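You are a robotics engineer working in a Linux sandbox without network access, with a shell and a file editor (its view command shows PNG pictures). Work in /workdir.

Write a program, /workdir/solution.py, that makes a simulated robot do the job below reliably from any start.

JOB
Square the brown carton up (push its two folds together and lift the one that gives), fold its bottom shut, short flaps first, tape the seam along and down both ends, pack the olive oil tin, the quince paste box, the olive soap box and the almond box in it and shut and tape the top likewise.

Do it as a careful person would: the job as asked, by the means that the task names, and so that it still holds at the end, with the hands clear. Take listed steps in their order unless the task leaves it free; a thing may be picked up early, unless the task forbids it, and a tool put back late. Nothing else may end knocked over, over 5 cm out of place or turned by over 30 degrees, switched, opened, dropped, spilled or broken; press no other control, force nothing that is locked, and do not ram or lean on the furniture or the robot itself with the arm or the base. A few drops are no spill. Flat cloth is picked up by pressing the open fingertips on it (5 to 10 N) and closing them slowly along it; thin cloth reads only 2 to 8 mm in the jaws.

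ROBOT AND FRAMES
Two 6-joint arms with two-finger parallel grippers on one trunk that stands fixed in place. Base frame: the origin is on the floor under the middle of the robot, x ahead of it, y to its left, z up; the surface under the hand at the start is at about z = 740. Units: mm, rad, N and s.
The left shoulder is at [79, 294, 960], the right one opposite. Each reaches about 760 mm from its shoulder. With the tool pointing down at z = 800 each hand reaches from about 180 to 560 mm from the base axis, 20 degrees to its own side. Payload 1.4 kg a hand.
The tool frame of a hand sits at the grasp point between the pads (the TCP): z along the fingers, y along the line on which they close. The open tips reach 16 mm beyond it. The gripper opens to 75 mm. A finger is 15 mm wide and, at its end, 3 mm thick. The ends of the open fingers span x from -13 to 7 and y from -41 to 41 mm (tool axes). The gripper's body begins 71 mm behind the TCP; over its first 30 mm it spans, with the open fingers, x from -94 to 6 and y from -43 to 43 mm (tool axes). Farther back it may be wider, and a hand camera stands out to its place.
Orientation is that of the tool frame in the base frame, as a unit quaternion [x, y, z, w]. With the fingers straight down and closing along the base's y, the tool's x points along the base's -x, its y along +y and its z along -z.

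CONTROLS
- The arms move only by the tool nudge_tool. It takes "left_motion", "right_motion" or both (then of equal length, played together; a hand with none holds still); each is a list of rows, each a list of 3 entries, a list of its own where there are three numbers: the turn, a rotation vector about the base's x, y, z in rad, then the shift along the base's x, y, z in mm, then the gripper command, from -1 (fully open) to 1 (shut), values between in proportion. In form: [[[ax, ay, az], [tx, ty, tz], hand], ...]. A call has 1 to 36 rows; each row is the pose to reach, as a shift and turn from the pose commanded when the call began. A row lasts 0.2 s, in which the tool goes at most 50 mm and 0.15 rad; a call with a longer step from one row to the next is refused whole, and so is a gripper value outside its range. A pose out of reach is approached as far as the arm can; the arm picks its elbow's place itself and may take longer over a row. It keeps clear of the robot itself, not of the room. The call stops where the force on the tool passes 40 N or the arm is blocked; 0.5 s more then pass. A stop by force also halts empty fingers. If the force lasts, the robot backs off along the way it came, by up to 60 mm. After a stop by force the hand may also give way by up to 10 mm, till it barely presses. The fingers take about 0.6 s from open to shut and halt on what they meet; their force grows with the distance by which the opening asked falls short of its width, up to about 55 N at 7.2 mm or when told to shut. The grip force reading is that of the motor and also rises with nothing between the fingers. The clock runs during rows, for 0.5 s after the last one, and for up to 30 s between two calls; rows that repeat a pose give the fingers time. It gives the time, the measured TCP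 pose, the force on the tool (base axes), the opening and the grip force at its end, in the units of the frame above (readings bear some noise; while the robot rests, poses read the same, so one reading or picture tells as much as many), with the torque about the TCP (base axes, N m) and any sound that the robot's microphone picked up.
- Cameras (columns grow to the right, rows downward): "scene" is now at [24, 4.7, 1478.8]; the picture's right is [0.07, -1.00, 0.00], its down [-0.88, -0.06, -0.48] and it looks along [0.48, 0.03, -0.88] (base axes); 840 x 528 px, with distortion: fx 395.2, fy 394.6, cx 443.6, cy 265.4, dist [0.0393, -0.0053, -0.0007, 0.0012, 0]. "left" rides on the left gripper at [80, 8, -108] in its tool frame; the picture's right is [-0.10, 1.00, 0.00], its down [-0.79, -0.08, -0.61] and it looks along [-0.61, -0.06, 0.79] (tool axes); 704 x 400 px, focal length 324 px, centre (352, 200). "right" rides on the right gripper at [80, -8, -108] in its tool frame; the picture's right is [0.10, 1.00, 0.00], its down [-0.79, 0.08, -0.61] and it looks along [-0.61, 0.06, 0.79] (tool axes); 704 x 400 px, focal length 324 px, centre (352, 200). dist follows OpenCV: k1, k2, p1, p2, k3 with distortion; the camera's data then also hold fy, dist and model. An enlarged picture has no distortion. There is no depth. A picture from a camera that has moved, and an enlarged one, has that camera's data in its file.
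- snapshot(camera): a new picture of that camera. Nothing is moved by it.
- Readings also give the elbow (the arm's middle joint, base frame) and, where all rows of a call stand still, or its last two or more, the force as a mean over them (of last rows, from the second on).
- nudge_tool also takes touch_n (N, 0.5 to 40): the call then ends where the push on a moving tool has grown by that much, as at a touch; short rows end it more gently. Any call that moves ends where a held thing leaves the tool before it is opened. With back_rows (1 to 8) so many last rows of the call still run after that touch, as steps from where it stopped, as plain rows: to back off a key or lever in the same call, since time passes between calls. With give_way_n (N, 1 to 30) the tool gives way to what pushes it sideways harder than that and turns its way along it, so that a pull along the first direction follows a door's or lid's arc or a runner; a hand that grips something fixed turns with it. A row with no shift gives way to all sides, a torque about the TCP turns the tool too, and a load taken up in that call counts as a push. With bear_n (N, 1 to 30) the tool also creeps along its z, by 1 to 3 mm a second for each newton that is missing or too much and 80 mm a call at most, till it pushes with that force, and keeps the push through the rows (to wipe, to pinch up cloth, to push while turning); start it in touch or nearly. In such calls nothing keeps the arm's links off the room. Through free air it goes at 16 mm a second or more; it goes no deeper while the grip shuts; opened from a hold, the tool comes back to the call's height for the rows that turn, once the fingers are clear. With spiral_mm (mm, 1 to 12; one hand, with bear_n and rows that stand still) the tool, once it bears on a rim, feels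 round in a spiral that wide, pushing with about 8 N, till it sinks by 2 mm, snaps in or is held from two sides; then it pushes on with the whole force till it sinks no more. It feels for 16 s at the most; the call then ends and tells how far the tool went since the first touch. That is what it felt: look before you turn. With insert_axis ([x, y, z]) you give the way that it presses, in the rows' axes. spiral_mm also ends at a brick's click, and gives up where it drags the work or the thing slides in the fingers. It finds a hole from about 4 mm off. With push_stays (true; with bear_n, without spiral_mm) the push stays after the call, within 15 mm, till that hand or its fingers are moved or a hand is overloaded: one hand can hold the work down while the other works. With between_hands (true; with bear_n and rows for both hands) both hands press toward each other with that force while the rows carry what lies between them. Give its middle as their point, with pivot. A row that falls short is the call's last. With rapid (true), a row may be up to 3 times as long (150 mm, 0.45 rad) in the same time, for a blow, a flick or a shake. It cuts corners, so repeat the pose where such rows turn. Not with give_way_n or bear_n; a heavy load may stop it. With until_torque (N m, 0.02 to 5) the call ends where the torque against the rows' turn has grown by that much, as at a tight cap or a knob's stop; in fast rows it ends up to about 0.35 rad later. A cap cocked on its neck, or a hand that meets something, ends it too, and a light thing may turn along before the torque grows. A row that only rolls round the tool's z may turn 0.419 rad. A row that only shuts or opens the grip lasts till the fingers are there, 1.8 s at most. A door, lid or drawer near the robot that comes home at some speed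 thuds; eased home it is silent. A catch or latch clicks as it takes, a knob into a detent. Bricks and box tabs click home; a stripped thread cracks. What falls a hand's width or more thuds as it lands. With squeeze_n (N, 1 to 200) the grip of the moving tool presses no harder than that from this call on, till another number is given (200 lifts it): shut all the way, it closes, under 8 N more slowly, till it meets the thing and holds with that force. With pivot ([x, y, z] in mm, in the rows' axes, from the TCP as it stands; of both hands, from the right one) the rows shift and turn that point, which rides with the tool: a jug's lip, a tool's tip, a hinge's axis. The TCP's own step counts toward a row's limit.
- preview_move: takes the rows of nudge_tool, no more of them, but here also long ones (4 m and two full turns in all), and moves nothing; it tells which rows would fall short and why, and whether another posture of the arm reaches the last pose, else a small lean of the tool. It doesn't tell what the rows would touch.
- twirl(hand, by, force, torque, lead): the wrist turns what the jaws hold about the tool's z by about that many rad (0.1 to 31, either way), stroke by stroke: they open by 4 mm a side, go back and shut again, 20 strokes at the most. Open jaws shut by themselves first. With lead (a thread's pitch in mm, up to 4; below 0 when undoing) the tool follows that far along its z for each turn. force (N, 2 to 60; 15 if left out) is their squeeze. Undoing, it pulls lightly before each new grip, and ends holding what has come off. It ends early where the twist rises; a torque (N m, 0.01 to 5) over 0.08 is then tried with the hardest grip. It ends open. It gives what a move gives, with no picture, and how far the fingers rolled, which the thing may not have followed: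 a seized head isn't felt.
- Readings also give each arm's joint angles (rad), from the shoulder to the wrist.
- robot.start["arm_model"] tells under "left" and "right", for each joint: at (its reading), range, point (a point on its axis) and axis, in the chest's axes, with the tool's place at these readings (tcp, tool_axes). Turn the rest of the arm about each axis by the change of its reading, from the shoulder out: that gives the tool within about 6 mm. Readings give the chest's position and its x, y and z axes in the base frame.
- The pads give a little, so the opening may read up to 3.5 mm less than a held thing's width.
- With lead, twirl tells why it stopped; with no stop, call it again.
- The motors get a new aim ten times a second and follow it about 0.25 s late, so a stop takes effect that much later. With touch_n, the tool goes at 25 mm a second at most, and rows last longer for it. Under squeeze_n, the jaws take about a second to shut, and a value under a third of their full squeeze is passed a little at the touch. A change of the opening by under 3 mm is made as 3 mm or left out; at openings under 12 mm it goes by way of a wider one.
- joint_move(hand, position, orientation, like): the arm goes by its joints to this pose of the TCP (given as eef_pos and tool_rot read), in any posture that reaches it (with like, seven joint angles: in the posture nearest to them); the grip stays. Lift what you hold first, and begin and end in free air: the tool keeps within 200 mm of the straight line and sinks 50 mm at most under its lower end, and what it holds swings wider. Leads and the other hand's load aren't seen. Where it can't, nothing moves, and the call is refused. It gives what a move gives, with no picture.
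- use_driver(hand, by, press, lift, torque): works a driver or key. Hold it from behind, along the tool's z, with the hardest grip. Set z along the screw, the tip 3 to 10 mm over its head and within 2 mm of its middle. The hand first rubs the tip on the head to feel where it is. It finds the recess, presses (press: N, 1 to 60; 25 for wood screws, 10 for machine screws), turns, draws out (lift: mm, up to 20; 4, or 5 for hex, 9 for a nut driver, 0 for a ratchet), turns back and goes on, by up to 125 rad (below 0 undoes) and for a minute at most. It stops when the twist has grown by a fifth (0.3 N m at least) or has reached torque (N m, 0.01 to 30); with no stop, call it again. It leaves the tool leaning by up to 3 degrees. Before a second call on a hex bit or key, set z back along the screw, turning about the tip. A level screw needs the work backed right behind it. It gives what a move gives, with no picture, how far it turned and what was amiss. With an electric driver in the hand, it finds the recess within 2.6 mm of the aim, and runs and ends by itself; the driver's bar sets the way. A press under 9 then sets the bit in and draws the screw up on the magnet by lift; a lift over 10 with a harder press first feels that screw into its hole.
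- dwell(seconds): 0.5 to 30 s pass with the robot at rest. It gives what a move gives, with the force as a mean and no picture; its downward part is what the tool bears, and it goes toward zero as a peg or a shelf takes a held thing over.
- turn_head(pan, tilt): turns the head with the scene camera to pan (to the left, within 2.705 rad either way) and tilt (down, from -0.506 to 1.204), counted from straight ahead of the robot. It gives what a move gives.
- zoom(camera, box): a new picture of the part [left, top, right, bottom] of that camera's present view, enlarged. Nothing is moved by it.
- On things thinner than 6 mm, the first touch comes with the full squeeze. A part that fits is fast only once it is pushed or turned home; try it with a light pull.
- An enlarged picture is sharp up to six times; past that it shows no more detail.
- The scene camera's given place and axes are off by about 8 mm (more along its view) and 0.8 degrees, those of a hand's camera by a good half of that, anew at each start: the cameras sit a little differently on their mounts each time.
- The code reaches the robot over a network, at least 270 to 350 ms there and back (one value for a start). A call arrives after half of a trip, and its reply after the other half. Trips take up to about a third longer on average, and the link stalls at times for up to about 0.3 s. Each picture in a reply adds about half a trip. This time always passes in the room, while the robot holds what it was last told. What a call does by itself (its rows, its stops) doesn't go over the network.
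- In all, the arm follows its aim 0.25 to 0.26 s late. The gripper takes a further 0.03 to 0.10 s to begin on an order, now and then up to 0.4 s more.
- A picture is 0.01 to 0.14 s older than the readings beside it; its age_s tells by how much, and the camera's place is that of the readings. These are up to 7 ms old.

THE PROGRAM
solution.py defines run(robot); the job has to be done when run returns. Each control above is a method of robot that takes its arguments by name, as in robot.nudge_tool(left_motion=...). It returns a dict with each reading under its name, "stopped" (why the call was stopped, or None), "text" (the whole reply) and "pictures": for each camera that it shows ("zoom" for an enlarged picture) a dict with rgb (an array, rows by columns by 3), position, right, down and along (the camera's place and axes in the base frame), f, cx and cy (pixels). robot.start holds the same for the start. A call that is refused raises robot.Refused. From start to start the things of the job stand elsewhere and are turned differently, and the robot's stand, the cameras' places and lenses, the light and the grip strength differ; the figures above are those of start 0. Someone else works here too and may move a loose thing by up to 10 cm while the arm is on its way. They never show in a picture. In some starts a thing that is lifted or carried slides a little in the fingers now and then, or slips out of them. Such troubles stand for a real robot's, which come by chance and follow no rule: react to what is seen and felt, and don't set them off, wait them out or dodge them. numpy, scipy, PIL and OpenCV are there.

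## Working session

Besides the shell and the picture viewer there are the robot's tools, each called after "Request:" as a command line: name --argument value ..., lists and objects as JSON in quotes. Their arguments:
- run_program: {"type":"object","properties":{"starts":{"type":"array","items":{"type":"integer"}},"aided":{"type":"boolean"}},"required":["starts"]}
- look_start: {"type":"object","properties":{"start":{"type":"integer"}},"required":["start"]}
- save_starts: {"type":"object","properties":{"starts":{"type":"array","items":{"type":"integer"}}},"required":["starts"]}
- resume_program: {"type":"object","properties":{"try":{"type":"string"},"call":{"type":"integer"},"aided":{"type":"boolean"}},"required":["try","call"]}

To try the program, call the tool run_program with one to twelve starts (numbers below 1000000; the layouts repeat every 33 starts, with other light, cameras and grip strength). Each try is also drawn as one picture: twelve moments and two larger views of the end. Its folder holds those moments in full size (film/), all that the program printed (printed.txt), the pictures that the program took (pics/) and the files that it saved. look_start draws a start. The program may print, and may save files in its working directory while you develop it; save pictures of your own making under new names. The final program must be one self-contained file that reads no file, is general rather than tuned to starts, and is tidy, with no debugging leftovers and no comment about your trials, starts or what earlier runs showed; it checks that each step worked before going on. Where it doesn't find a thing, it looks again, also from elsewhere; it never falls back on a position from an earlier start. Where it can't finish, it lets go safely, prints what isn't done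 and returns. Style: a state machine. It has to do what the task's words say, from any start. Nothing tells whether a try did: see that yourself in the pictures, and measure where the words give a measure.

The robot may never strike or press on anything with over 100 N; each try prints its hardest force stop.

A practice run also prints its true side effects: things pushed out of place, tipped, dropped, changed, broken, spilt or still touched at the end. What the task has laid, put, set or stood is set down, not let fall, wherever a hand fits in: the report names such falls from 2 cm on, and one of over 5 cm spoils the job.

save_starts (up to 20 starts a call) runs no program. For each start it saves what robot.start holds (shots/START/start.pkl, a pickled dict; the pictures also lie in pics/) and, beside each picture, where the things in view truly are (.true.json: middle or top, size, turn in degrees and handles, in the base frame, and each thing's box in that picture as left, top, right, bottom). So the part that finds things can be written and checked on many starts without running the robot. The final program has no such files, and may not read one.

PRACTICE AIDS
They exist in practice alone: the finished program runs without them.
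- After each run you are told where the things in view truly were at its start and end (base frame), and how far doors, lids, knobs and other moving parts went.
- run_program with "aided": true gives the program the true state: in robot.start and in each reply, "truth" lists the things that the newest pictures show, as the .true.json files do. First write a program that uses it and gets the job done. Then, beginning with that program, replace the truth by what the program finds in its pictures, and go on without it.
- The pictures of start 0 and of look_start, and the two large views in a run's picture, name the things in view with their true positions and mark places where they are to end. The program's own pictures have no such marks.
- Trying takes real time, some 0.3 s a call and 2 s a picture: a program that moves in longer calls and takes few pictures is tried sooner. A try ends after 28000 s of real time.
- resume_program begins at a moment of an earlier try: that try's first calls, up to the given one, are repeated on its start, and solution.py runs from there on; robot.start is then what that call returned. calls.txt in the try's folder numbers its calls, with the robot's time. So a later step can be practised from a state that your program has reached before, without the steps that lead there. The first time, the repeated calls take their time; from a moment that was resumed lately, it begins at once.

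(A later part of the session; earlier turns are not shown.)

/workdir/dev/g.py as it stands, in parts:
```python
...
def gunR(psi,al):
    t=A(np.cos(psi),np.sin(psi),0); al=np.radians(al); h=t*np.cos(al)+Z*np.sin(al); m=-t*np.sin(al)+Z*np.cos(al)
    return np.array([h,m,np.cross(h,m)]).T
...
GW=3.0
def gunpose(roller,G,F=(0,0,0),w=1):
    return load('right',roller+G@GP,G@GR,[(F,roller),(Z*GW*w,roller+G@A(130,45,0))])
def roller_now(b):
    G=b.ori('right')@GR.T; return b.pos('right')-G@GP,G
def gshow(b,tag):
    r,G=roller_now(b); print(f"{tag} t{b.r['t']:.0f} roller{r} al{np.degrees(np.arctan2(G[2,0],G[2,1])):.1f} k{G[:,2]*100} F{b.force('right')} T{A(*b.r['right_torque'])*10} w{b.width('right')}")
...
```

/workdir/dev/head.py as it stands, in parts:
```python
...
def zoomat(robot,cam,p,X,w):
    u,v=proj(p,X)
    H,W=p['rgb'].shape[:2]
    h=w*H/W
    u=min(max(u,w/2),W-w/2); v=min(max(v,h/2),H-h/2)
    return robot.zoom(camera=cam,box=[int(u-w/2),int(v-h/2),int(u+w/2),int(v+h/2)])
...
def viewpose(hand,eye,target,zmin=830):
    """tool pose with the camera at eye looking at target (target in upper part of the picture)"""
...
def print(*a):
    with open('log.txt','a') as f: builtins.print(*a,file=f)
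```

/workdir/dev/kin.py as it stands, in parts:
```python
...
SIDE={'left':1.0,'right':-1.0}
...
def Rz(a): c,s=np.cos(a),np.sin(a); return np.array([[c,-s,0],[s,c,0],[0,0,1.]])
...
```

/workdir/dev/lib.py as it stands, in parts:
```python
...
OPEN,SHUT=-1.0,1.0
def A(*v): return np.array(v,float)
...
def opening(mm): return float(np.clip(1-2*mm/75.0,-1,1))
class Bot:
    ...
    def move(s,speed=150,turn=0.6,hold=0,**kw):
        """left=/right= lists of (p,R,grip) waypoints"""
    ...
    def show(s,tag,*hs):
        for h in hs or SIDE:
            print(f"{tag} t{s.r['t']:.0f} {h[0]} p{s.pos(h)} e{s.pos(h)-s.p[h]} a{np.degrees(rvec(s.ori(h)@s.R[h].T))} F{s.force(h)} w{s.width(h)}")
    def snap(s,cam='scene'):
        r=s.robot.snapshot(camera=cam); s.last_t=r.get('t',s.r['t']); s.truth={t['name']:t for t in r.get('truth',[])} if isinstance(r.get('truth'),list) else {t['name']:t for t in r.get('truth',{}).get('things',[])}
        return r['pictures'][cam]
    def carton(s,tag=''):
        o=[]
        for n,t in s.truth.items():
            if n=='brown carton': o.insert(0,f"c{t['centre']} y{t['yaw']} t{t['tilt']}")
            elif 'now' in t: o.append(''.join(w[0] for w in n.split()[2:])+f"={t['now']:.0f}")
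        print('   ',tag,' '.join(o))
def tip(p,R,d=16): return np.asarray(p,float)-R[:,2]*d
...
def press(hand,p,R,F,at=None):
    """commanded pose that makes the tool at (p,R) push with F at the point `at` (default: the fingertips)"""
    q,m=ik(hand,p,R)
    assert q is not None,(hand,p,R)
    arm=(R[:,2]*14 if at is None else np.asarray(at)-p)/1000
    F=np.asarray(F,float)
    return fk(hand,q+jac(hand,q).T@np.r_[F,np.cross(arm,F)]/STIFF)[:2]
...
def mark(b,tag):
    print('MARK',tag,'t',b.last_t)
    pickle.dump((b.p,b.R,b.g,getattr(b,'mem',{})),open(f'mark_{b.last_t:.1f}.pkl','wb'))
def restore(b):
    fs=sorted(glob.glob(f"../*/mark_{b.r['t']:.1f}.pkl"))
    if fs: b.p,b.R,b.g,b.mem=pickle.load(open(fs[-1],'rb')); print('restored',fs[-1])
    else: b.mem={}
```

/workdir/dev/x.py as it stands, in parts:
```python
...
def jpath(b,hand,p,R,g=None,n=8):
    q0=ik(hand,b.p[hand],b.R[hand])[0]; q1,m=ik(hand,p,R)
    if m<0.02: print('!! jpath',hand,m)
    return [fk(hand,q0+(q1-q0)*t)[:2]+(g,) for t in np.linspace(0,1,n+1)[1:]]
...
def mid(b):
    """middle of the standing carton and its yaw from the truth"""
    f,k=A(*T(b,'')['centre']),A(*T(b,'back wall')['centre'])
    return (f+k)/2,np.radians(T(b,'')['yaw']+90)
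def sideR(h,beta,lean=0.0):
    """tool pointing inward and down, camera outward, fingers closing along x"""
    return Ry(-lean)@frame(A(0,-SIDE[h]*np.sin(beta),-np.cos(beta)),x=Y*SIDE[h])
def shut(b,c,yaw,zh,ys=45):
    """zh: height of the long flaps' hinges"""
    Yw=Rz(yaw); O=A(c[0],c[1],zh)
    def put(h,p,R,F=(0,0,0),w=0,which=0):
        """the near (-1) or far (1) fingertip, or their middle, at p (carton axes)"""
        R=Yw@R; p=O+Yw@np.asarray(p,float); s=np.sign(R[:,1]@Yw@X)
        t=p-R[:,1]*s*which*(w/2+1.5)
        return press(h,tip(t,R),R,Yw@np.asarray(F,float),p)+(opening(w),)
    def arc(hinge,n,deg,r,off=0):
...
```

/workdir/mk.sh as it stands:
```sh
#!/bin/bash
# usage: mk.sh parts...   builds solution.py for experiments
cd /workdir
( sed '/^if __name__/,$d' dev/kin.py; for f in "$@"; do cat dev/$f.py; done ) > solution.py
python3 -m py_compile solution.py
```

Request:
resume_program --try "030_start24" --call 14 --aided true

```text
start 24: the program ran to its end; ended at 54 s after 16 calls; force stops 0; side effects: parcel gun is still touched; picture: runs/031_start24/film.png
truly, at the start (base frame, mm): brown carton middle [476.0, -173.0, 742.0], turned -91.0 degrees; olive oil tin middle [433.0, 90.0, 759.0], turned -55.0 degrees; brown carton inside top [431.0, -172.0, 818.0], turned -91.0 degrees; quince paste box middle [453.0, 250.0, 756.0], turned -12.0 degrees; olive soap box middle [578.0, 66.0, 755.0], turned 79.0 degrees; almond box middle [581.0, 227.0, 759.0], turned -165.0 degrees; brown carton left bottom flap middle [391.0, -136.0, 748.0], turned to 0.0 degrees (shut 90.0, open 0.0); brown carton front bottom flap middle [387.0, -171.0, 742.0], turned to 0.0 degrees (shut 90.0, open 0.0); brown carton left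 wall middle [476.0, -137.0, 748.0], turned to 2.0 degrees (shut 90.0, open 0.0); brown carton back bottom flap middle [385.0, -321.0, 751.0], turned to 0.0 degrees (shut 90.0, open 0.0); brown carton back wall middle [474.0, -322.0, 751.0], turned to 178.0 degrees (shut 90.0, open 0.0); brown carton left top flap middle [561.0, -138.0, 748.0], turned to 0.0 degrees (shut 90.0, open 0.0); brown carton front top flap middle [565.0, -174.0, 742.0], turned to 0.0 degrees (shut 90.0, open 0.0); brown carton back top flap middle [563.0, -323.0, 751.0], turned to 0.0 degrees (shut 90.0, open 0.0); green tape gun middle [520.0, -512.0, 769.0], turned 15.0 degrees
truly, at the end (base frame, mm): brown carton middle [472.0, -163.0, 742.0], turned -91.0 degrees; olive oil tin middle [433.0, 90.0, 759.0], turned -55.0 degrees; quince paste box middle [453.0, 250.0, 756.0], turned -12.0 degrees; olive soap box middle [578.0, 66.0, 755.0], turned 79.0 degrees; green tape gun middle [498.0, -162.0, 992.0], turned -82.0 degrees; brown carton left bottom flap middle [387.0, -127.0, 748.0], turned to 0.0 degrees (shut 90.0, open 0.0); brown carton front bottom flap middle [383.0, -162.0, 742.0], turned to 0.0 degrees (shut 90.0, open 0.0); brown carton left wall middle [472.0, -128.0, 748.0], turned to 2.0 degrees (shut 90.0, open 0.0); brown carton left top flap middle [557.0, -129.0, 748.0], turned to 0.0 degrees (shut 90.0, open 0.0); brown carton front top flap middle [560.0, -165.0, 742.0], turned to 0.0 degrees (shut 90.0, open 0.0); brown carton back bottom flap middle [381.0, -312.0, 751.0], turned to 0.0 degrees (shut 90.0, open 0.0); brown carton back wall middle [470.0, -313.0, 751.0], turned to 178.0 degrees (shut 90.0, open 0.0); brown carton back top flap middle [559.0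, -314.0, 751.0], turned to 0.0 degrees (shut 90.0, open 0.0); leaflet middle [803.0, -86.0, 873.0], turned -89.0 degrees
truly, parts that move: brown carton left bottom flap turns from 90 (shut) to 0 (open) degrees: 0 at the start, 0 to 0 on the way, 0 at the end; brown carton front bottom flap turns from 90 (shut) to 0 (open) degrees: 0 at the start, 0 to 0 on the way, 0 at the end; brown carton left wall turns from 90 (shut) to 0 (open) degrees: 2 at the start, 2 to 2 on the way, 2 at the end; brown carton back bottom flap turns from 90 (shut) to 0 (open) degrees: 0 at the start, 0 to 0 on the way, 0 at the end; brown carton back wall turns from 90 (shut) to 0 (open) degrees: 178 at the start, 178 to 178 on the way, 178 at the end; brown carton left top flap turns from 90 (shut) to 0 (open) degrees: 0 at the start, 0 to 0 on the way, 0 at the end; brown carton front top flap turns from 90 (shut) to 0 (open) degrees: 0 at the start, 0 to 0 on the way, 0 at the end; brown carton back top flap turns from 90 (shut) to 0 (open) degrees: 0 at the start, 0 to 0 on the way, 0 at the end
```

```bash
cd /workdir; ./lg; ./pm 6 3 520 zoom
```

```text
/workdir/runs/031_start24
over t35 roller[ 517.3 -406.1  832.8] al58.8 k[99.1 -0.2 13.7] F[-1.5  0.3 -2. ] T[ 2.1  0.6 -0.1] w21.8
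on t39 roller[ 477.8 -397.   768.2] al60.8 k[100.   -0.1   0.9] F[-0.2  0.1 -0.4] T[ 0.8  0.4 -0.2] w21.8
60 t42 roller[ 478.8 -345.1  768.8] al59.3 k[100.    0.7   1.6] F[-3.1 -1.4 -2.4] T[ 1.1 -0.8  0.3] w21.8
120 t45 roller[ 482.1 -288.3  770.6] al58.4 k[100.    1.3   2.5] F[-2.5 -1.7 -3.1] T[ 2.3 -0.7  0.2] w21.8
180 t48 roller[ 486.3 -229.4  772.4] al58.0 k[99.9  2.4  3.2] F[-2.5 -1.8 -3.6] T[ 2.2 -0.2  0.8] w21.8
up t53 roller[ 515.  -186.6  851.9] al58.5 k[99.2 -0.1 12.7] F[-0.3 -1.  -6. ] T[ 2.6 -0.3  0.2] w21.8
['brown carton', 'olive oil tin', 'brown carton inside', 'quince paste box', 'olive soap box', 'almond box', 'green tape gun', 'brown carton left bottom flap', 'brown carton front bottom flap', 'brown carton left wall', 
MARK laid t 52.8
```

View /workdir/m.png

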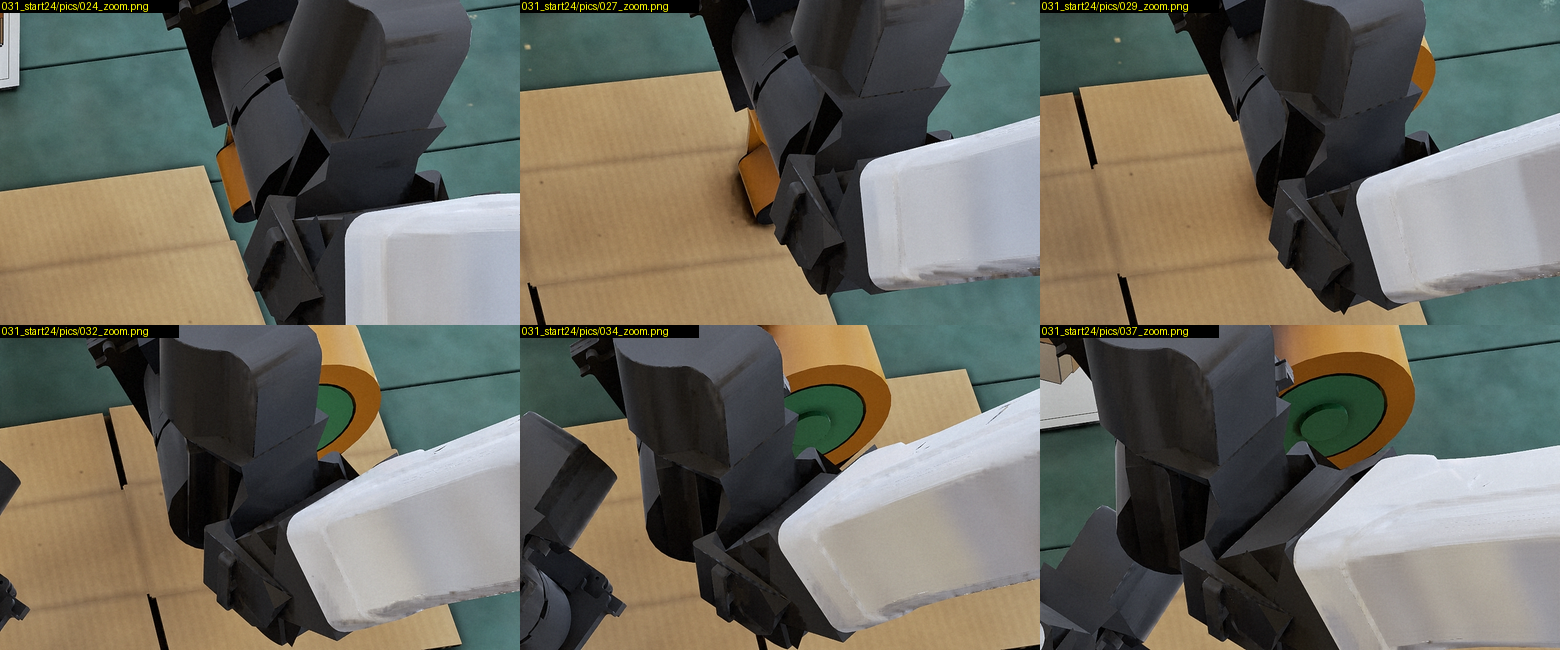

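View /workdir/runs/031_start24/film.png

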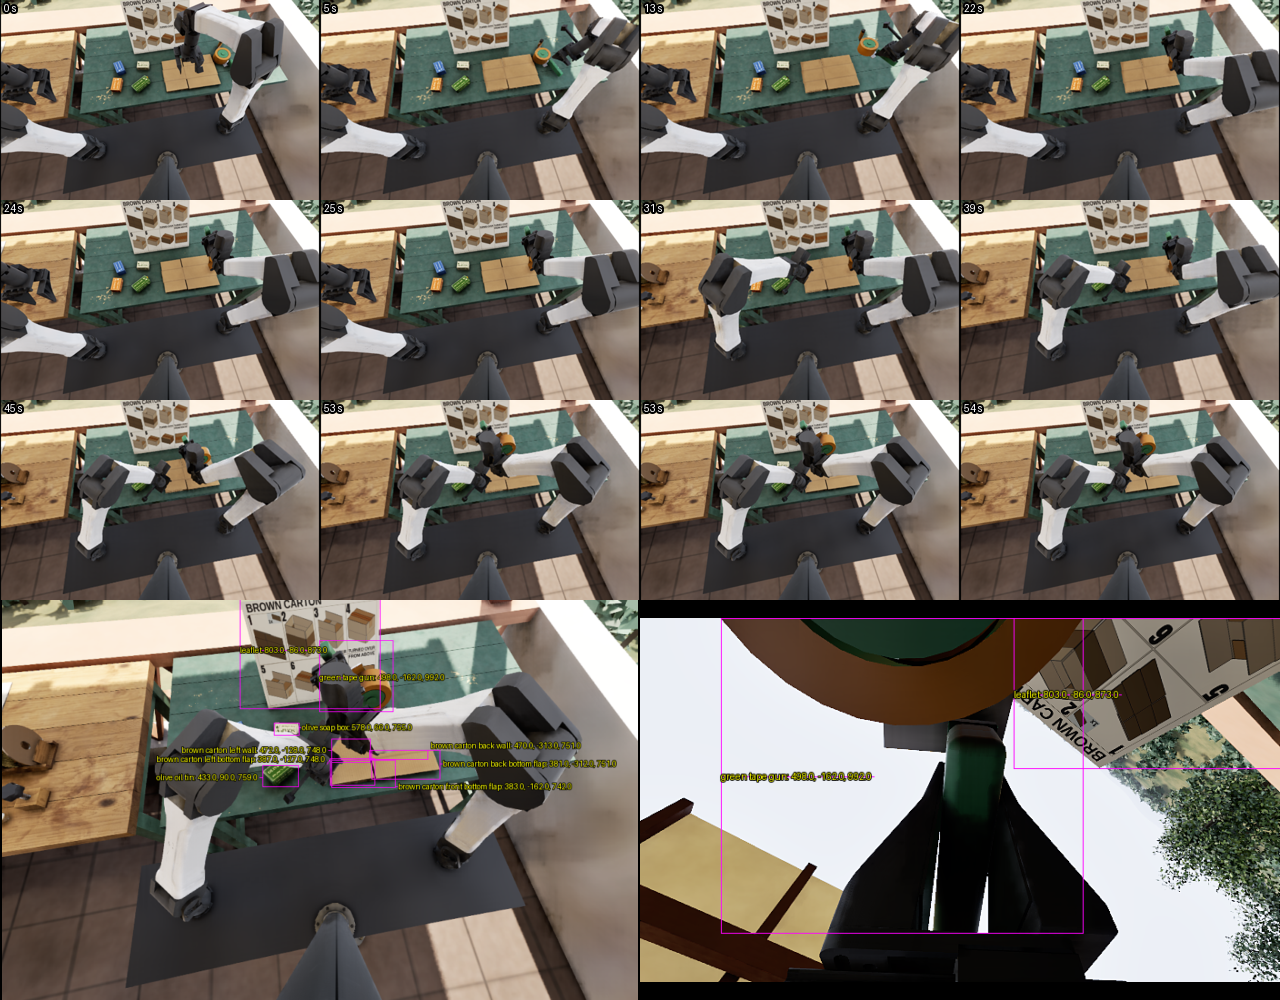

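```bash
cd /workdir; python3 - <<'E'
s=open('dev/lib.py').read()
s=s.replace('''    fs=sorted(glob.glob(f"../*/mark_{b.r['t']:.1f}.pkl"))''','''    fs=[f for d in np.arange(2.0,-0.01,-0.1) for f in sorted(glob.glob(f"../*/mark_{b.r['t']-d:.1f}.pkl"))]''')
open('dev/lib.py','w').write(s)
E
cat > dev/e3.py <<'E'
def run(robot):
    b=Bot(robot); restore(b)
    global GW; GW=4.3
    psi=np.pi/2
    m,p,R=viewpose('left',(340,-20,900),(480,-330,760),790); print(m,p); b.move(left=jpath(b,'left',p,R,OPEN))
    p0=b.snap('left')
    def at(y,z,al,F=(0,0,0)): return gunpose(A(480,y,z),gunR(psi,al),F)
    def look(tag):
        gshow(b,tag); r,G=roller_now(b); zoomat(robot,'left',p0,r+[0,-30,0],200)
    b.move(right=at(-400,790,60),hold=2); look('over')
    b.move(right=at(-400,765,60,(0,0,-8)),speed=40,hold=2); look('on')
    b.move(right=at(-340,765,60,(0,0,-8)),speed=40,hold=2); look('60')
    b.move(right=at(-280,765,60,(0,0,-8)),speed=40,hold=2); look('120')
    b.move(right=at(-250,820,60),speed=40,hold=2); look('up')
    b.move(right=at(-250,820,110),speed=40,hold=2); look('lean')
    mark(b,'laid')
E
./mk.sh head lib x g e3
```

```text
(no output)
```

Request:
resume_program --try "030_start24" --call 14

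```text
start 24: the program crashed; ended at 43 s after 9 calls; force stops 0; side effects: parcel gun is still touched; picture: runs/032_start24/film.png
truly, at the start (base frame, mm): brown carton middle [476.0, -173.0, 742.0], turned -91.0 degrees; olive oil tin middle [433.0, 90.0, 759.0], turned -55.0 degrees; brown carton inside top [431.0, -172.0, 818.0], turned -91.0 degrees; quince paste box middle [453.0, 250.0, 756.0], turned -12.0 degrees; olive soap box middle [578.0, 66.0, 755.0], turned 79.0 degrees; almond box middle [581.0, 227.0, 759.0], turned -165.0 degrees; brown carton left bottom flap middle [391.0, -136.0, 748.0], turned to 0.0 degrees (shut 90.0, open 0.0); brown carton front bottom flap middle [387.0, -171.0, 742.0], turned to 0.0 degrees (shut 90.0, open 0.0); brown carton left wall middle [476.0, -137.0, 748.0], turned to 2.0 degrees (shut 90.0, open 0.0); brown carton back bottom flap middle [385.0, -321.0, 751.0], turned to 0.0 degrees (shut 90.0, open 0.0); brown carton back wall middle [474.0, -322.0, 751.0], turned to 178.0 degrees (shut 90.0, open 0.0); brown carton left top flap middle [561.0, -138.0, 748.0], turned to 0.0 degrees (shut 90.0, open 0.0); brown carton front top flap middle [565.0, -174.0, 742.0], turned to 0.0 degrees (shut 90.0, open 0.0); brown carton back top flap middle [563.0, -323.0, 751.0], turned to 0.0 degrees (shut 90.0, open 0.0); green tape gun middle [520.0, -512.0, 769.0], turned 15.0 degrees
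truly, at the end (base frame, mm): olive oil tin middle [433.0, 90.0, 759.0], turned -55.0 degrees; brown carton inside top [427.0, -166.0, 822.0], turned -91.0 degrees; quince paste box middle [453.0, 250.0, 756.0], turned -12.0 degrees; olive soap box middle [578.0, 66.0, 755.0], turned 79.0 degrees; almond box middle [581.0, 227.0, 759.0], turned -165.0 degrees; green tape gun middle [477.0, -292.0, 911.0], turned -97.0 degrees; brown carton left bottom flap middle [387.0, -128.0, 753.0], turned to 0.0 degrees (shut 90.0, open 0.0); brown carton front bottom flap middle [383.0, -163.0, 746.0], turned to 0.0 degrees (shut 90.0, open 0.0); brown carton left wall middle [472.0, -129.0, 753.0], turned to 2.0 degrees (shut 90.0, open 0.0); brown carton back wall middle [470.0, -314.0, 749.0], turned to 178.0 degrees (shut 90.0, open 0.0); brown carton left top flap middle [557.0, -130.0, 753.0], turned to 0.0 degrees (shut 90.0, open 0.0); brown carton back top flap middle [559.0, -315.0, 749.0], turned to 0.0 degrees (shut 90.0, open 0.0); brown carton back bottom flap middle [381.0, -313.0, 749.0], turned to 0.0 degrees (shut 90.0, open 0.0); brown carton front top flap middle [560.0, -165.0, 746.0], turned to 0.0 degrees (shut 90.0, open 0.0); leaflet middle [803.0, -86.0, 873.0], turned -89.0 degrees
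truly, parts that move: brown carton left bottom flap turns from 90 (shut) to 0 (open) degrees: 0 at the start, 0 to 0 on the way, 0 at the end; brown carton front bottom flap turns from 90 (shut) to 0 (open) degrees: 0 at the start, 0 to 0 on the way, 0 at the end; brown carton left wall turns from 90 (shut) to 0 (open) degrees: 2 at the start, 2 to 2 on the way, 2 at the end; brown carton back bottom flap turns from 90 (shut) to 0 (open) degrees: 0 at the start, 0 to 0 on the way, 0 at the end; brown carton back wall turns from 90 (shut) to 0 (open) degrees: 178 at the start, 178 to 178 on the way, 178 at the end; brown carton left top flap turns from 90 (shut) to 0 (open) degrees: 0 at the start, 0 to 0 on the way, 0 at the end; brown carton front top flap turns from 90 (shut) to 0 (open) degrees: 0 at the start, 0 to 0 on the way, 0 at the end; brown carton back top flap turns from 90 (shut) to 0 (open) degrees: 0 at the start, 0 to 0 on the way, 0 at the end
reach
```

```bash
cd /workdir; ./lg; ./pm 7 3 520
```

```text
/workdir/runs/032_start24
restored ../030_start24/mark_23.0.pkl
1.4043561928599801 [ 382.2 -146.7  882.7]
over t33 roller[ 482.5 -396.9  796.6] al60.4 k[100.   -0.3   1. ] F[-1.1  0.2 -2.5] T[ 2.2  0.  -0.3] w21.8
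on t37 roller[ 473.3 -396.2  759.7] al61.0 k[100.   -0.4  -2.1] F[-0.3  0.7  5.5] T[-1.5  1.9 -0.6] w21.8
60 t40 roller[ 470.1 -349.5  760.5] al59.1 k[100.   -1.   -2.6] F[-1.8 -2.   2.2] T[-4.3 -0.5  0.1] w21.8
  >> ['right hand out of reach, approached as far as the arm can: row 5 (row 5: the arm would meet the other arm; short by 5.0 mm and 0.0 rad)']
```

View /workdir/m.png

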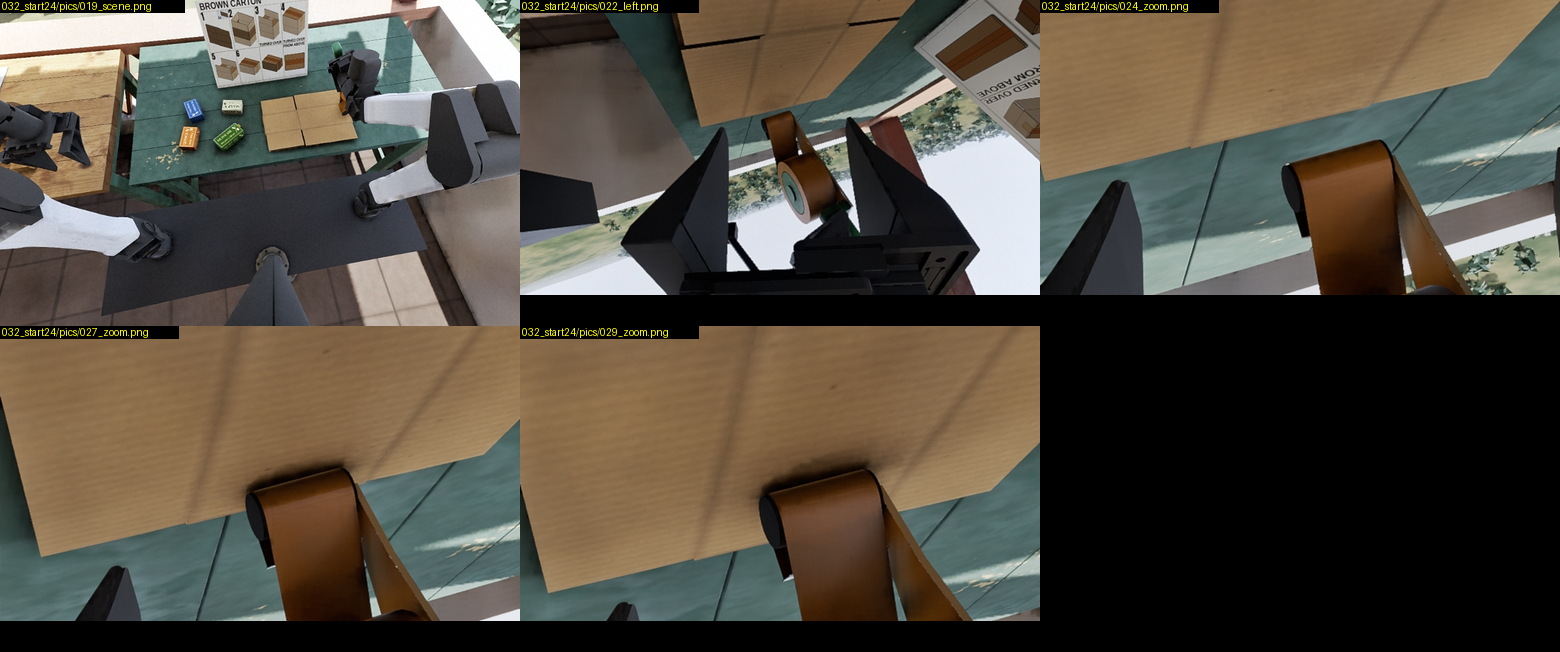

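```bash
cd /workdir; python3 - <<'E'
s=open('dev/x.py').read()
s=s[:s.index('def shut(')]
s+='''def carton_tools(c,yaw,zh):
    Yw=Rz(yaw); O=A(c[0],c[1],zh)
    def put(h,p,R,F=(0,0,0),w=0,which=0):
        """the near (-1) or far (1) fingertip, or their middle, at p (carton axes)"""
        R=Yw@R; p=O+Yw@np.asarray(p,float); s=np.sign(R[:,1]@Yw@X)
        t=p-R[:,1]*s*which*(w/2+1.5)
        return press(h,tip(t,R),R,Yw@np.asarray(F,float),p)+(opening(w),)
    return put
def arc(hinge,n,deg,r,off=0):
    a=np.radians(deg); out=Z*np.sin(a)-n*np.cos(a)
    return hinge+(Z*np.cos(a)+n*np.sin(a))*r+out*(4+off),out
def shorts(b,c,yaw,zh,over=130):
    put=carton_tools(c,yaw,zh)
    def pose(h,deg,F=0,off=0,r=58):
        n=-Y*SIDE[h]; p,out=arc(-n*112-Z*3.5,n,deg,r,off)
        return put(h,p,sideR(h,np.interp(deg,[0,45,90,135],[0.9,0.75,0.55,0.45]),np.interp(deg,[0,90],[0.35,0.12])),-out*F)
    b.move(**{h:[(b.p[h]+[0,SIDE[h]*50,10],)] for h in SIDE})
    b.move(**{h:jpath(b,h,*pose(h,0,0,30)) for h in SIDE},hold=1)
    b.move(**{h:[pose(h,d,np.interp(d,[0,40],[2,4])) for d in np.linspace(0,over,10)] for h in SIDE},speed=80,hold=12); b.snap(); b.carton('over')
    b.move(**{h:[pose(h,d) for d in np.linspace(over,90,4)]+[pose(h,90,0,50,20)] for h in SIDE},speed=100,hold=1); b.snap(); b.carton('free')
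def longs(b,c,yaw,zh,ys=40):
    put=carton_tools(c,yaw,zh); B=0.9
    def fork(h,x,z,lean,w,F=0,back=0):
        R=sideR(h,B,lean); return put(h,A(x,76*SIDE[h],z)-R[:,2]*back,R,-Z*F,w,-1)
    b.move(**{h:[fork(h,45,5,0.3,75,0,75)] for h in SIDE},hold=1); b.snap(); b.carton('ready')
    b.move(**{h:[fork(h,45,5,0.3,75),fork(h,50,-12,0.3,75,2)] for h in SIDE},speed=80,hold=1); b.snap(); b.carton('in'); b.show('in')
    b.move(**{h:[fork(h,np.interp(t,[0,0.3],[50,68]),-12,np.interp(t,[0,0.8],[0.3,0.9]),np.interp(t,[0,0.3,1],[75,62,14]),2) for t in np.linspace(0,1,13)[1:]] for h in SIDE},speed=80,hold=3); b.snap(); b.carton('pinch'); b.show('pinch')
    def far(deg,F=0,off=0,y=-25):
        p,out=arc(A(77,y,0),-X,deg,54,off); return put('right',p,sideR('right',B,0.15),-out*F)
    b.move(right=[fork('right',66,-8,0.9,25,0,10),fork('right',66,-8,0.9,25,0,85),far(45,0,45,-130),far(45,0,30),far(48,2)],speed=120,hold=1); b.snap(); b.carton('hop'); b.show('hop')
    b.move(left=[fork('left',66,-8,0.9,25,0,10),fork('left',66,-8,0.9,25,0,85)],speed=120); b.snap(); b.carton('out')
    b.move(right=[far(60,4),far(75,6),far(90,10)],speed=80,hold=1); b.snap(); b.carton('far'); b.show('far')
    def near(deg,F=0,off=0,lean=0.6,dy=0):
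        p,out=arc(A(-77,ys+dy,0),X,deg,np.interp(deg,[30,90],[56,41]),off)
        return put('left',p,sideR('left',0.85,lean),-out*F,75,-1)
    b.move(left=[near(0,0,30,dy=110),near(0,0,25)],speed=120)
    b.move(left=[near(d,np.interp(d,[0,40],[2,4])) for d in np.linspace(0,45,4)],speed=80,hold=1); b.snap(); b.carton('45'); b.show('45')
    b.move(left=[near(d,5) for d in np.linspace(45,90,4)],speed=80,hold=1); b.snap(); b.carton('90'); b.show('90')
    hold=put('left',A(0,ys,4),sideR('left',0.85),-Z*13,75)
    b.move(left=[near(90,6,0,l) for l in (0.4,0.2,0.05)]+[hold],speed=80,hold=1); b.snap(); b.carton('level'); b.show('level')
    b.move(right=[far(90,0,15),far(90,0,70,-150)],speed=100,hold=1); b.snap(); b.carton('held'); b.show('held')
'''
open('dev/x.py','w').write(s)
E
cat > dev/e2.py <<'E'
def run(robot):
    b=Bot(robot); restore(b); b.snap()
    c,yaw=mid(b); print(c,yaw)
    shorts(b,c,yaw,916.5); mark(b,'shorts')
    c,yaw=mid(b); print(c,yaw)
    longs(b,c,yaw,916.5); mark(b,'shut')
E
./mk.sh head lib x g e2; cat dev/dry.py; python3 dev/dry.py runs/023_start24/mark_110.6.pkl
```

```text
"""dry run of solution.py with a perfect fake robot: reports reach trouble"""
import sys,pickle,os,numpy as np,json
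sys.path.insert(0,'/workdir')
from scipy.spatial.transform import Rotation as Ro
os.chdir('/tmp')
import solution as S, builtins
S.print=lambda *a: builtins.print(*a) if a and str(a[0]).startswith('!!') else None
class Fake:
    class Refused(Exception): pass
    def __init__(s,p,R,truth):
        s.p=dict(p); s.R=dict(R); s.truth=truth; s.start=s.reply()
    def reply(s):
        r={'t':0.0,'stopped':None,'text':'','truth':s.truth,'pictures':{c:None for c in('scene','left','right')}}
        for h in s.p: r.update({h+'_eef_pos':s.p[h],h+'_tool_rot':Ro.from_matrix(s.R[h]).as_quat(),h+'_grip_width':20,h+'_grip_force':0,h+'_contact_force':[0,0,0],h+'_torque':[0,0,0]})
        return r
    def snapshot(s,**k): return s.reply()
    def dwell(s,**k): return s.reply()
    def zoom(s,**k): return s.reply()
    def nudge_tool(s,**k):
        for h in s.p:
            if h+'_motion' in k: w=k[h+'_motion'][-1]; s.p[h]=s.p[h]+w[1]; s.R[h]=Ro.from_rotvec(w[0]).as_matrix()@s.R[h]
        return s.reply()
p,R,g,_=pickle.load(open('/workdir/runs/'+sys.argv[1],'rb'))
truth=[dict(name='brown carton',centre=[370,-43,866],yaw=-92,tilt=90),dict(name='brown carton back wall',centre=[524,-48,866]),dict(name='green tape gun',centre=[520,-512,769],yaw=15,handles=[[436,-553,769]])]
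S.run(Fake(p,R,truth))Traceback (most recent call last):
  File "/workdir/dev/dry.py", line 23, in <module>
    p,R,g,_=pickle.load(open('/workdir/runs/'+sys.argv[1],'rb'))
                        ~~~~^^^^^^^^^^^^^^^^^^^^^^^^^^^^^^^^^^^
FileNotFoundError: [Errno 2] No such file or directory: '/workdir/runs/runs/023_start24/mark_110.6.pkl'
```

```bash
cd /workdir; python3 dev/dry.py 023_start24/mark_110.6.pkl
```

```text
(no output)
```

Request:
resume_program --try "023_start24" --call 45 --aided true

```text
start 24: the program ran to its end; ended at 164 s after 28 calls; force stops 0; side effects: produce carton back is still touched; produce carton right bottom is still touched; produce carton back bottom is still touched; picture: runs/033_start24/film.png
truly, at the start (base frame, mm): brown carton middle [476.0, -173.0, 742.0], turned -91.0 degrees; olive oil tin middle [433.0, 90.0, 759.0], turned -55.0 degrees; brown carton inside top [431.0, -172.0, 818.0], turned -91.0 degrees; quince paste box middle [453.0, 250.0, 756.0], turned -12.0 degrees; olive soap box middle [578.0, 66.0, 755.0], turned 79.0 degrees; almond box middle [581.0, 227.0, 759.0], turned -165.0 degrees; brown carton left bottom flap middle [391.0, -136.0, 748.0], turned to 0.0 degrees (shut 90.0, open 0.0); brown carton front bottom flap middle [387.0, -171.0, 742.0], turned to 0.0 degrees (shut 90.0, open 0.0); brown carton left wall middle [476.0, -137.0, 748.0], turned to 2.0 degrees (shut 90.0, open 0.0); brown carton back bottom flap middle [385.0, -321.0, 751.0], turned to 0.0 degrees (shut 90.0, open 0.0); brown carton back wall middle [474.0, -322.0, 751.0], turned to 178.0 degrees (shut 90.0, open 0.0); brown carton left top flap middle [561.0, -138.0, 748.0], turned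 to 0.0 degrees (shut 90.0, open 0.0); brown carton front top flap middle [565.0, -174.0, 742.0], turned to 0.0 degrees (shut 90.0, open 0.0); brown carton back top flap middle [563.0, -323.0, 751.0], turned to 0.0 degrees (shut 90.0, open 0.0); green tape gun middle [520.0, -512.0, 769.0], turned 15.0 degrees
truly, at the end (base frame, mm): brown carton middle [301.0, 51.0, 869.0], turned -91.0 degrees; olive oil tin middle [346.0, 324.0, 759.0], turned -56.0 degrees; brown carton inside top [379.0, 50.0, 911.0], turned -91.0 degrees; quince paste box middle [453.0, 250.0, 756.0], turned -12.0 degrees; olive soap box middle [601.0, 222.0, 755.0], turned 41.0 degrees; almond box middle [595.0, 291.0, 759.0], turned -165.0 degrees; brown carton back bottom flap middle [441.0, 47.0, 950.0], turned to 24.4 degrees (shut 90.0, open 0.0); brown carton back wall middle [454.0, 46.0, 864.0], turned to 91.2 degrees (shut 90.0, open 0.0); brown carton right bottom flap middle [379.0, -25.0, 916.0], turned to 85.5 degrees (shut 90.0, open 0.0); brown carton left bottom flap middle [380.0, 123.0, 919.0], turned to 80.6 degrees (shut 90.0, open 0.0); brown carton right wall middle [376.0, -63.0, 866.0], turned to 88.8 degrees (shut 90.0, open 0.0); brown carton front bottom flap middle [304.0, 51.0, 958.0], turned to 0.1 degrees (shut 90.0, open 0.0); brown carton back top flap middle [442.0, 47.0, 777.0], turned to 14.3 degrees (shut 90.0, open 0.0); brown carton left wall middle [379.0, 161.0, 866.0], turned to 88.8 degrees (shut 90.0, open 0.0); brown carton right top flap middle [373.0, -63.0, 782.0], turned to 0.5 degrees (shut 90.0, open 0.0); brown carton front top flap middle [298.0, 51.0, 780.0], turned to 0.7 degrees (shut 90.0, open 0.0)
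truly, parts that move: brown carton left bottom flap turns from 90 (shut) to 0 (open) degrees: 0 at the start, -0.9 to 138.4 on the way, 80.6 at the end; brown carton front bottom flap turns from 90 (shut) to 0 (open) degrees: 0 at the start, 0 to 0.1 on the way, 0.1 at the end; brown carton left wall turns from 90 (shut) to 0 (open) degrees: 2 at the start, 2 to 90.1 on the way, 88.8 at the end; brown carton back bottom flap turns from 90 (shut) to 0 (open) degrees: 0 at the start, 0 to 44.7 on the way, 24.4 at the end; brown carton back wall turns from 90 (shut) to 0 (open) degrees: 178 at the start, 89.9 to 178 on the way, 91.2 at the end; brown carton left top flap turns from 90 (shut) to 0 (open) degrees: 0 at the start, 0 to 0.1 on the way, 0.1 at the end; brown carton front top flap turns from 90 (shut) to 0 (open) degrees: 0 at the start, 0 to 1.4 on the way, 0.7 at the end; brown carton back top flap turns from 90 (shut) to 0 (open) degrees: 0 at the start, -1.4 to 14.3 on the way, 14.3 at the end
```

```bash
cd /workdir; ./lg; cat > cm <<'E'
#!/bin/bash
# cm n cols l t r b [scale]: montage of crops of the last n scene pictures of the last run
python3 - "$@" <<'P'
import sys,glob
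from PIL import Image,ImageDraw
n,cols,l,t,r,b=map(int,sys.argv[1:7]); k=float(sys.argv[7]) if len(sys.argv)>7 else 1.3
d=sorted(glob.glob('/workdir/runs/*'))[-1]; fs=sorted(glob.glob(d+'/pics/*_scene.png'))[-n:]
w,h=int((r-l)*k),int((b-t)*k); M=Image.new('RGB',(w*cols,h*((len(fs)+cols-1)//cols)))
for i,f in enumerate(fs):
    im=Image.open(f).convert('RGB').crop((l,t,r,b)).resize((w,h),Image.BICUBIC); ImageDraw.Draw(im).text((2,2),f[-13:-10],fill='yellow'); M.paste(im,(i%cols*w,i//cols*h))
M.save('/workdir/m.png')
P
E
chmod +x cm; ./cm 12 4 280 50 560 290
```

```text
/workdir/runs/033_start24
restored ../023_start24/mark_110.6.pkl
[447.  -45.5 866. ] -0.03490658503988659
    over c[372.0, -41.0, 866.0] y-92.0 t90 lbf=138 rbf=127 lw=90 rw=90 bw=90 ltf=0 fbf=0 bbf=1 rtf=0 ftf=0
    free c[372.0, -41.0, 866.0] y-92.0 t90 lbf=79 rbf=72 lw=89 rw=89 fbf=0 bbf=1 bw=91 ltf=0 rtf=0 ftf=0
MARK shorts t 126.1
[448.5 -44.  866. ] -0.03490658503988659
    ready c[372.0, -41.0, 866.0] y-92.0 t90 rbf=72 lbf=79 rw=89 lw=89 bbf=1 bw=91 fbf=0 rtf=0 ltf=0 btf=1
    in c[372.0, -41.0, 866.0] y-92.0 t90 bbf=1 rbf=95 lbf=99 lw=89 bw=91 rw=89 ltf=0 rtf=0 btf=1 fbf=0
in t131 l p[537.8  42.7 939.4] e[ 5.6 -3.  26. ] a[-2.1 -2.  -0.7] F[0.2 1.  3.8] w74.9
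in t131 r p[ 534.1 -133.4  939.8] e[ 7.9  5.5 24.7] a[ 2.5 -2.   0.8] F[-1.4 -0.4  2.5] w74.9
    pinch c[381.0, -37.0, 866.0] y-92.0 t90 rbf=98 lbf=96 bbf=45 rw=88 lw=88 bw=92 rtf=0 ltf=0 fbf=0 btf=0
pinch t136 l p[524.8  39.6 934.7] e[15.5 -6.9 36.4] a[-2.8 -5.3 -1.3] F[2.  0.  4.2] w12.5
pinch t136 r p[ 522.4 -132.8  932.3] e[19.3  4.8 31.7] a[ 1.8 -5.2  1.3] F[3.5 0.1 2.3] w13.5
    hop c[379.0, -37.0, 866.0] y-92.0 t90 bbf=45 lbf=98 rbf=88 lw=88 bw=92 fbf=0 rw=88 ltf=0 btf=-0 rtf=0
hop t142 l p[523.7  39.1 934.1] e[14.4 -7.4 35.8] a[-2.8 -5.3 -1.5] F[1.  0.  4.4] w13.2
hop t142 r p[494.7 -81.2 975.3] e[20.9  3.  20.4] a[ 2.3 -4.2  0.3] F[ 5.1 -0.2  2.5] w0.0
    out c[338.0, 15.0, 866.0] y-88.0 t85 lbf=86 rbf=86 bbf=24 lw=89 rw=89 bw=91 ltf=0 fbf=0 btf=-1 rtf=0
    far c[316.0, 48.0, 866.0] y-102.0 t87 lbf=86 rw=90 bbf=26 rbf=84 lw=90 bw=90 rtf=0 btf=-1 ltf=0 fbf=0
far t148 l p[476.7 108.8 952. ] e[-2.7 -1.3 -6.5] a[ 0.2  2.3 -0.7] F[ 1.1 -0.7 -0.2] w25.1
far t148 r p[ 448.5 -101.   895.1] e[ 7.1  3.3 14.2] a[ 1.8 -1.   0.2] F[ 1.  -0.1  1.7] w0.0
    45 c[273.0, 51.0, 862.0] y-91.0 t88 bbf=18 bw=91 rw=89 rbf=84 lbf=78 rtf=0 fbf=0 btf=-0 lw=89 ltf=0
45 t154 l p[438.7  20.4 978.6] e[-3.2  1.4  1.6] a[ 0.2  1.  -0.4] F[-1.9  0.1 -0.1] w74.6
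45 t154 r p[ 448.4 -101.3  894.5] e[ 7.   3.  13.6] a[ 1.7 -0.9  0.2] F[ 0.8 -0.1  0.8] w0.0
    90 c[283.0, 51.0, 864.0] y-91.0 t89 bbf=19 bw=91 rw=89 rbf=84 lbf=79 rtf=0 fbf=0 btf=5 lw=89 ltf=0
90 t157 l p[449.3  15.6 966.9] e[24.7 -6.8 51.4] a[-4.  -7.9  0.3] F[-0.3  2.1 10.1] w74.6
90 t157 r p[ 448.2 -101.4  894.3] e[ 6.8  2.9 13.4] a[ 1.7 -0.9  0.3] F[0.7 0.7 0.6] w0.0
    level c[298.0, 51.0, 867.0] y-91.0 t91 bbf=20 bw=91 rbf=84 rw=89 lbf=79 rtf=0 fbf=0 btf=14 lw=89 ftf=1
level t160 l p[444.   20.3 935.1] e[ 20.2 -20.4  66.2] a[-7.9 -6.6 -0.4] F[-2.4  0.1 16.9] w74.6
level t160 r p[ 448.1 -101.4  894. ] e[ 6.7  2.9 13.1] a[ 1.7 -0.7  0.2] F[ 0.7 -0.5  1.5] w0.0
    held c[300.0, 51.0, 869.0] y-91.0 t92 bbf=24 bw=91 rbf=85 lbf=80 rw=89 fbf=0 btf=14 lw=89 rtf=0 ftf=1
held t164 l p[442.6  20.8 933.3] e[ 18.8 -19.9  64.4] a[-7.7 -6.1 -0.5] F[-1.8 -0.4 16.9] w74.6
held t164 r p[ 466.4 -206.8 1009. ] e[2.1 0.4 8.7] a[0.2 0.2 0.1] F[-3.3  1.5 -1.1] w0.0
MARK shut t 163.8
```

View /workdir/m.png

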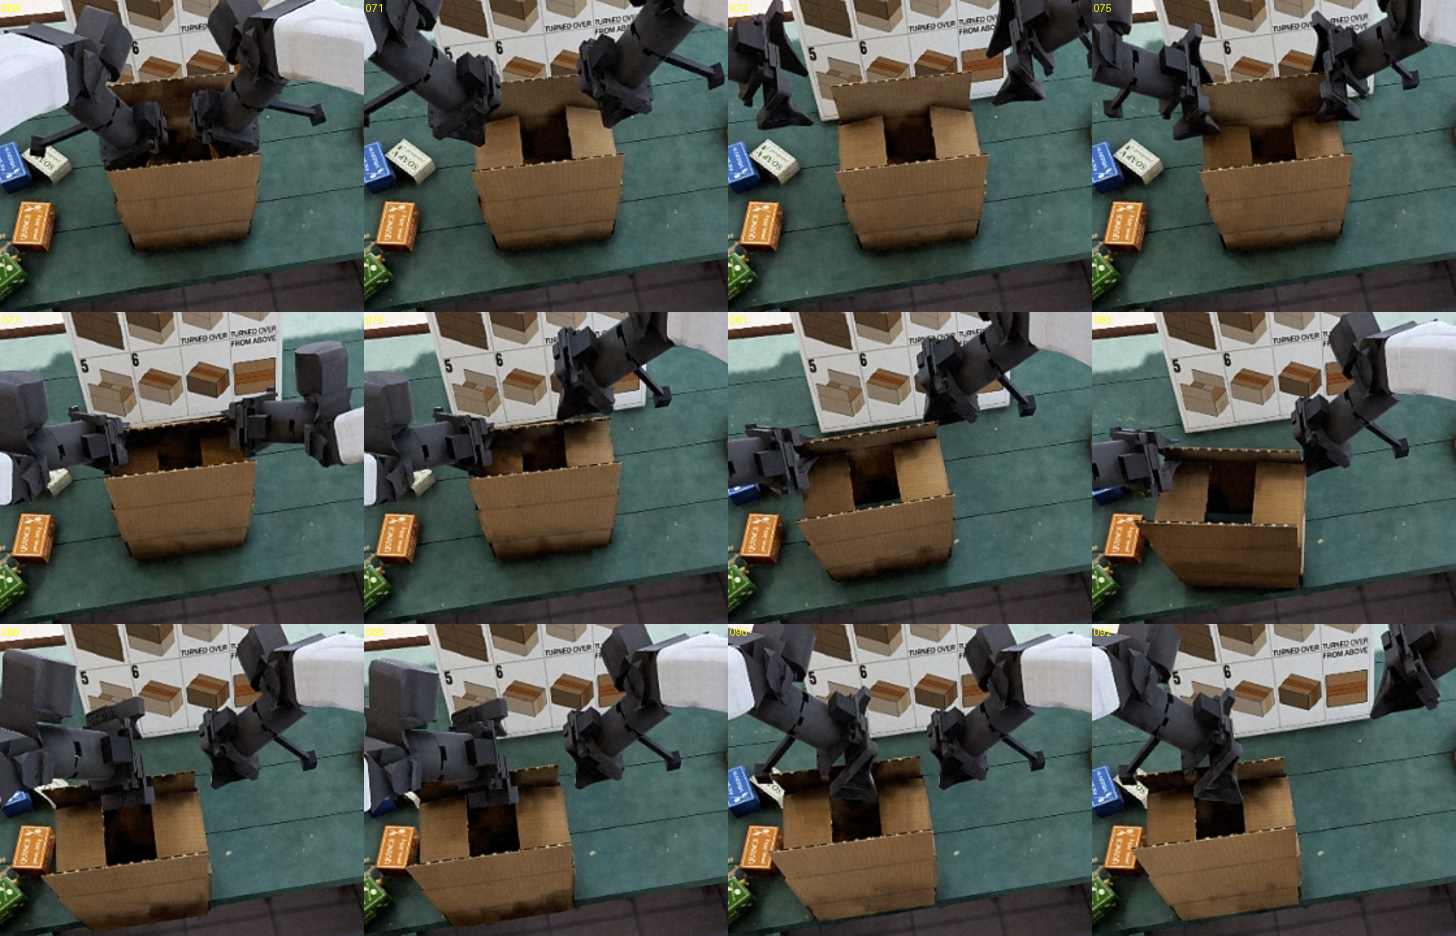

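```bash
cd /workdir; python3 - <<'E'
s=open('dev/x.py').read()
s=s[:s.index('def longs(')]
s+='''def longs(b,c,yaw,zh,ys=88):
    put=carton_tools(c,yaw,zh); B=0.9
    def inner(h,x,z,lean,w,F=0,back=0):
        R=sideR(h,B,lean); return put(h,A(x,ys*SIDE[h],z)-R[:,2]*back,R,-Z*F,w,-1)
    def outer(h,x,z,lean,w,F=0,back=0):
        R=sideR(h,B,lean); return put(h,A(x,ys*SIDE[h],z)-R[:,2]*back,R,-Z*F,w,1)
    b.move(**{h:[inner(h,28,12,0.0,75,0,55)] for h in SIDE},hold=1); b.snap(); b.carton('ready')
    b.move(**{h:[inner(h,28,16,0.0,75),inner(h,10,16,0.0,75),inner(h,10,-10,0.0,75,6)] for h in SIDE},speed=80,hold=1); b.snap(); b.carton('in'); b.show('in')
    b.move(**{h:[inner(h,10,-10,np.interp(t,[0,0.7],[0,0.8]),np.interp(t,[0,0.4,1],[75,75,32]),6+2*t) for t in np.linspace(0,1,13)[1:]] for h in SIDE},speed=80,hold=3); b.snap(); b.carton('pinch'); b.show('pinch')
    b.move(**{h:[outer(h,34,np.interp(t,[0,0.5,1],[14,14,4]),np.interp(t,[0,0.5,1],[0.8,0.3,-0.25]),np.interp(t,[0,0.5],[32,60]),np.interp(t,[0,0.5,1],[5,4,6])) for t in np.linspace(0,1,11)[1:]] for h in SIDE},speed=80,hold=1); b.snap(); b.carton('flat'); b.show('flat')
    b.move(left=[outer('left',34,4,-0.25,w,F) for w,F in zip(np.linspace(50,0,6),[9,11,11,11,11,11])],right=[outer('right',34,15,-0.25,60),outer('right',34,25,0,60,0,70)],hold=1); b.snap(); b.carton('far'); b.show('far')
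    def near(deg,F=0,off=0,y=10):
        p,out=arc(A(-77,y,0),X,deg,54,off); return put('right',p,sideR('right',B,np.interp(deg,[0,90],[0.7,0.25])),-out*F)
    b.move(right=[near(0,0,30,-160),near(0,0,25)],speed=140)
    b.move(right=[near(d,np.interp(d,[0,40],[2,4])) for d in np.linspace(0,45,4)],speed=80,hold=1); b.snap(); b.carton('45'); b.show('45')
    b.move(right=[near(d,np.interp(d,[45,90],[4,8])) for d in np.linspace(45,90,4)],speed=80,hold=1); b.snap(); b.carton('90'); b.show('90')
    hold=put('left',A(0,ys,4),sideR('left',B),-Z*14,66)
    b.move(left=[outer('left',34,4,-0.25,w,11) for w in np.linspace(11,66,6)]+[hold],speed=80,hold=1); b.snap(); b.carton('level'); b.show('level')
    b.move(right=[near(90,0,15),near(90,0,70,-150)],speed=100,hold=1); b.snap(); b.carton('held'); b.show('held')
'''
open('dev/x.py','w').write(s)
E
cat > dev/e2.py <<'E'
def run(robot):
    b=Bot(robot); restore(b); b.snap()
    c,yaw=mid(b); print(c,yaw)
    longs(b,c,yaw,916.5); mark(b,'shut')
E
./mk.sh head lib x g e2; python3 dev/dry.py 033_start24/mark_126.1.pkl; grep -n "126.1" runs/033_start24/calls.txt
```

```text
51:51 126.1 s nudge_tool
```

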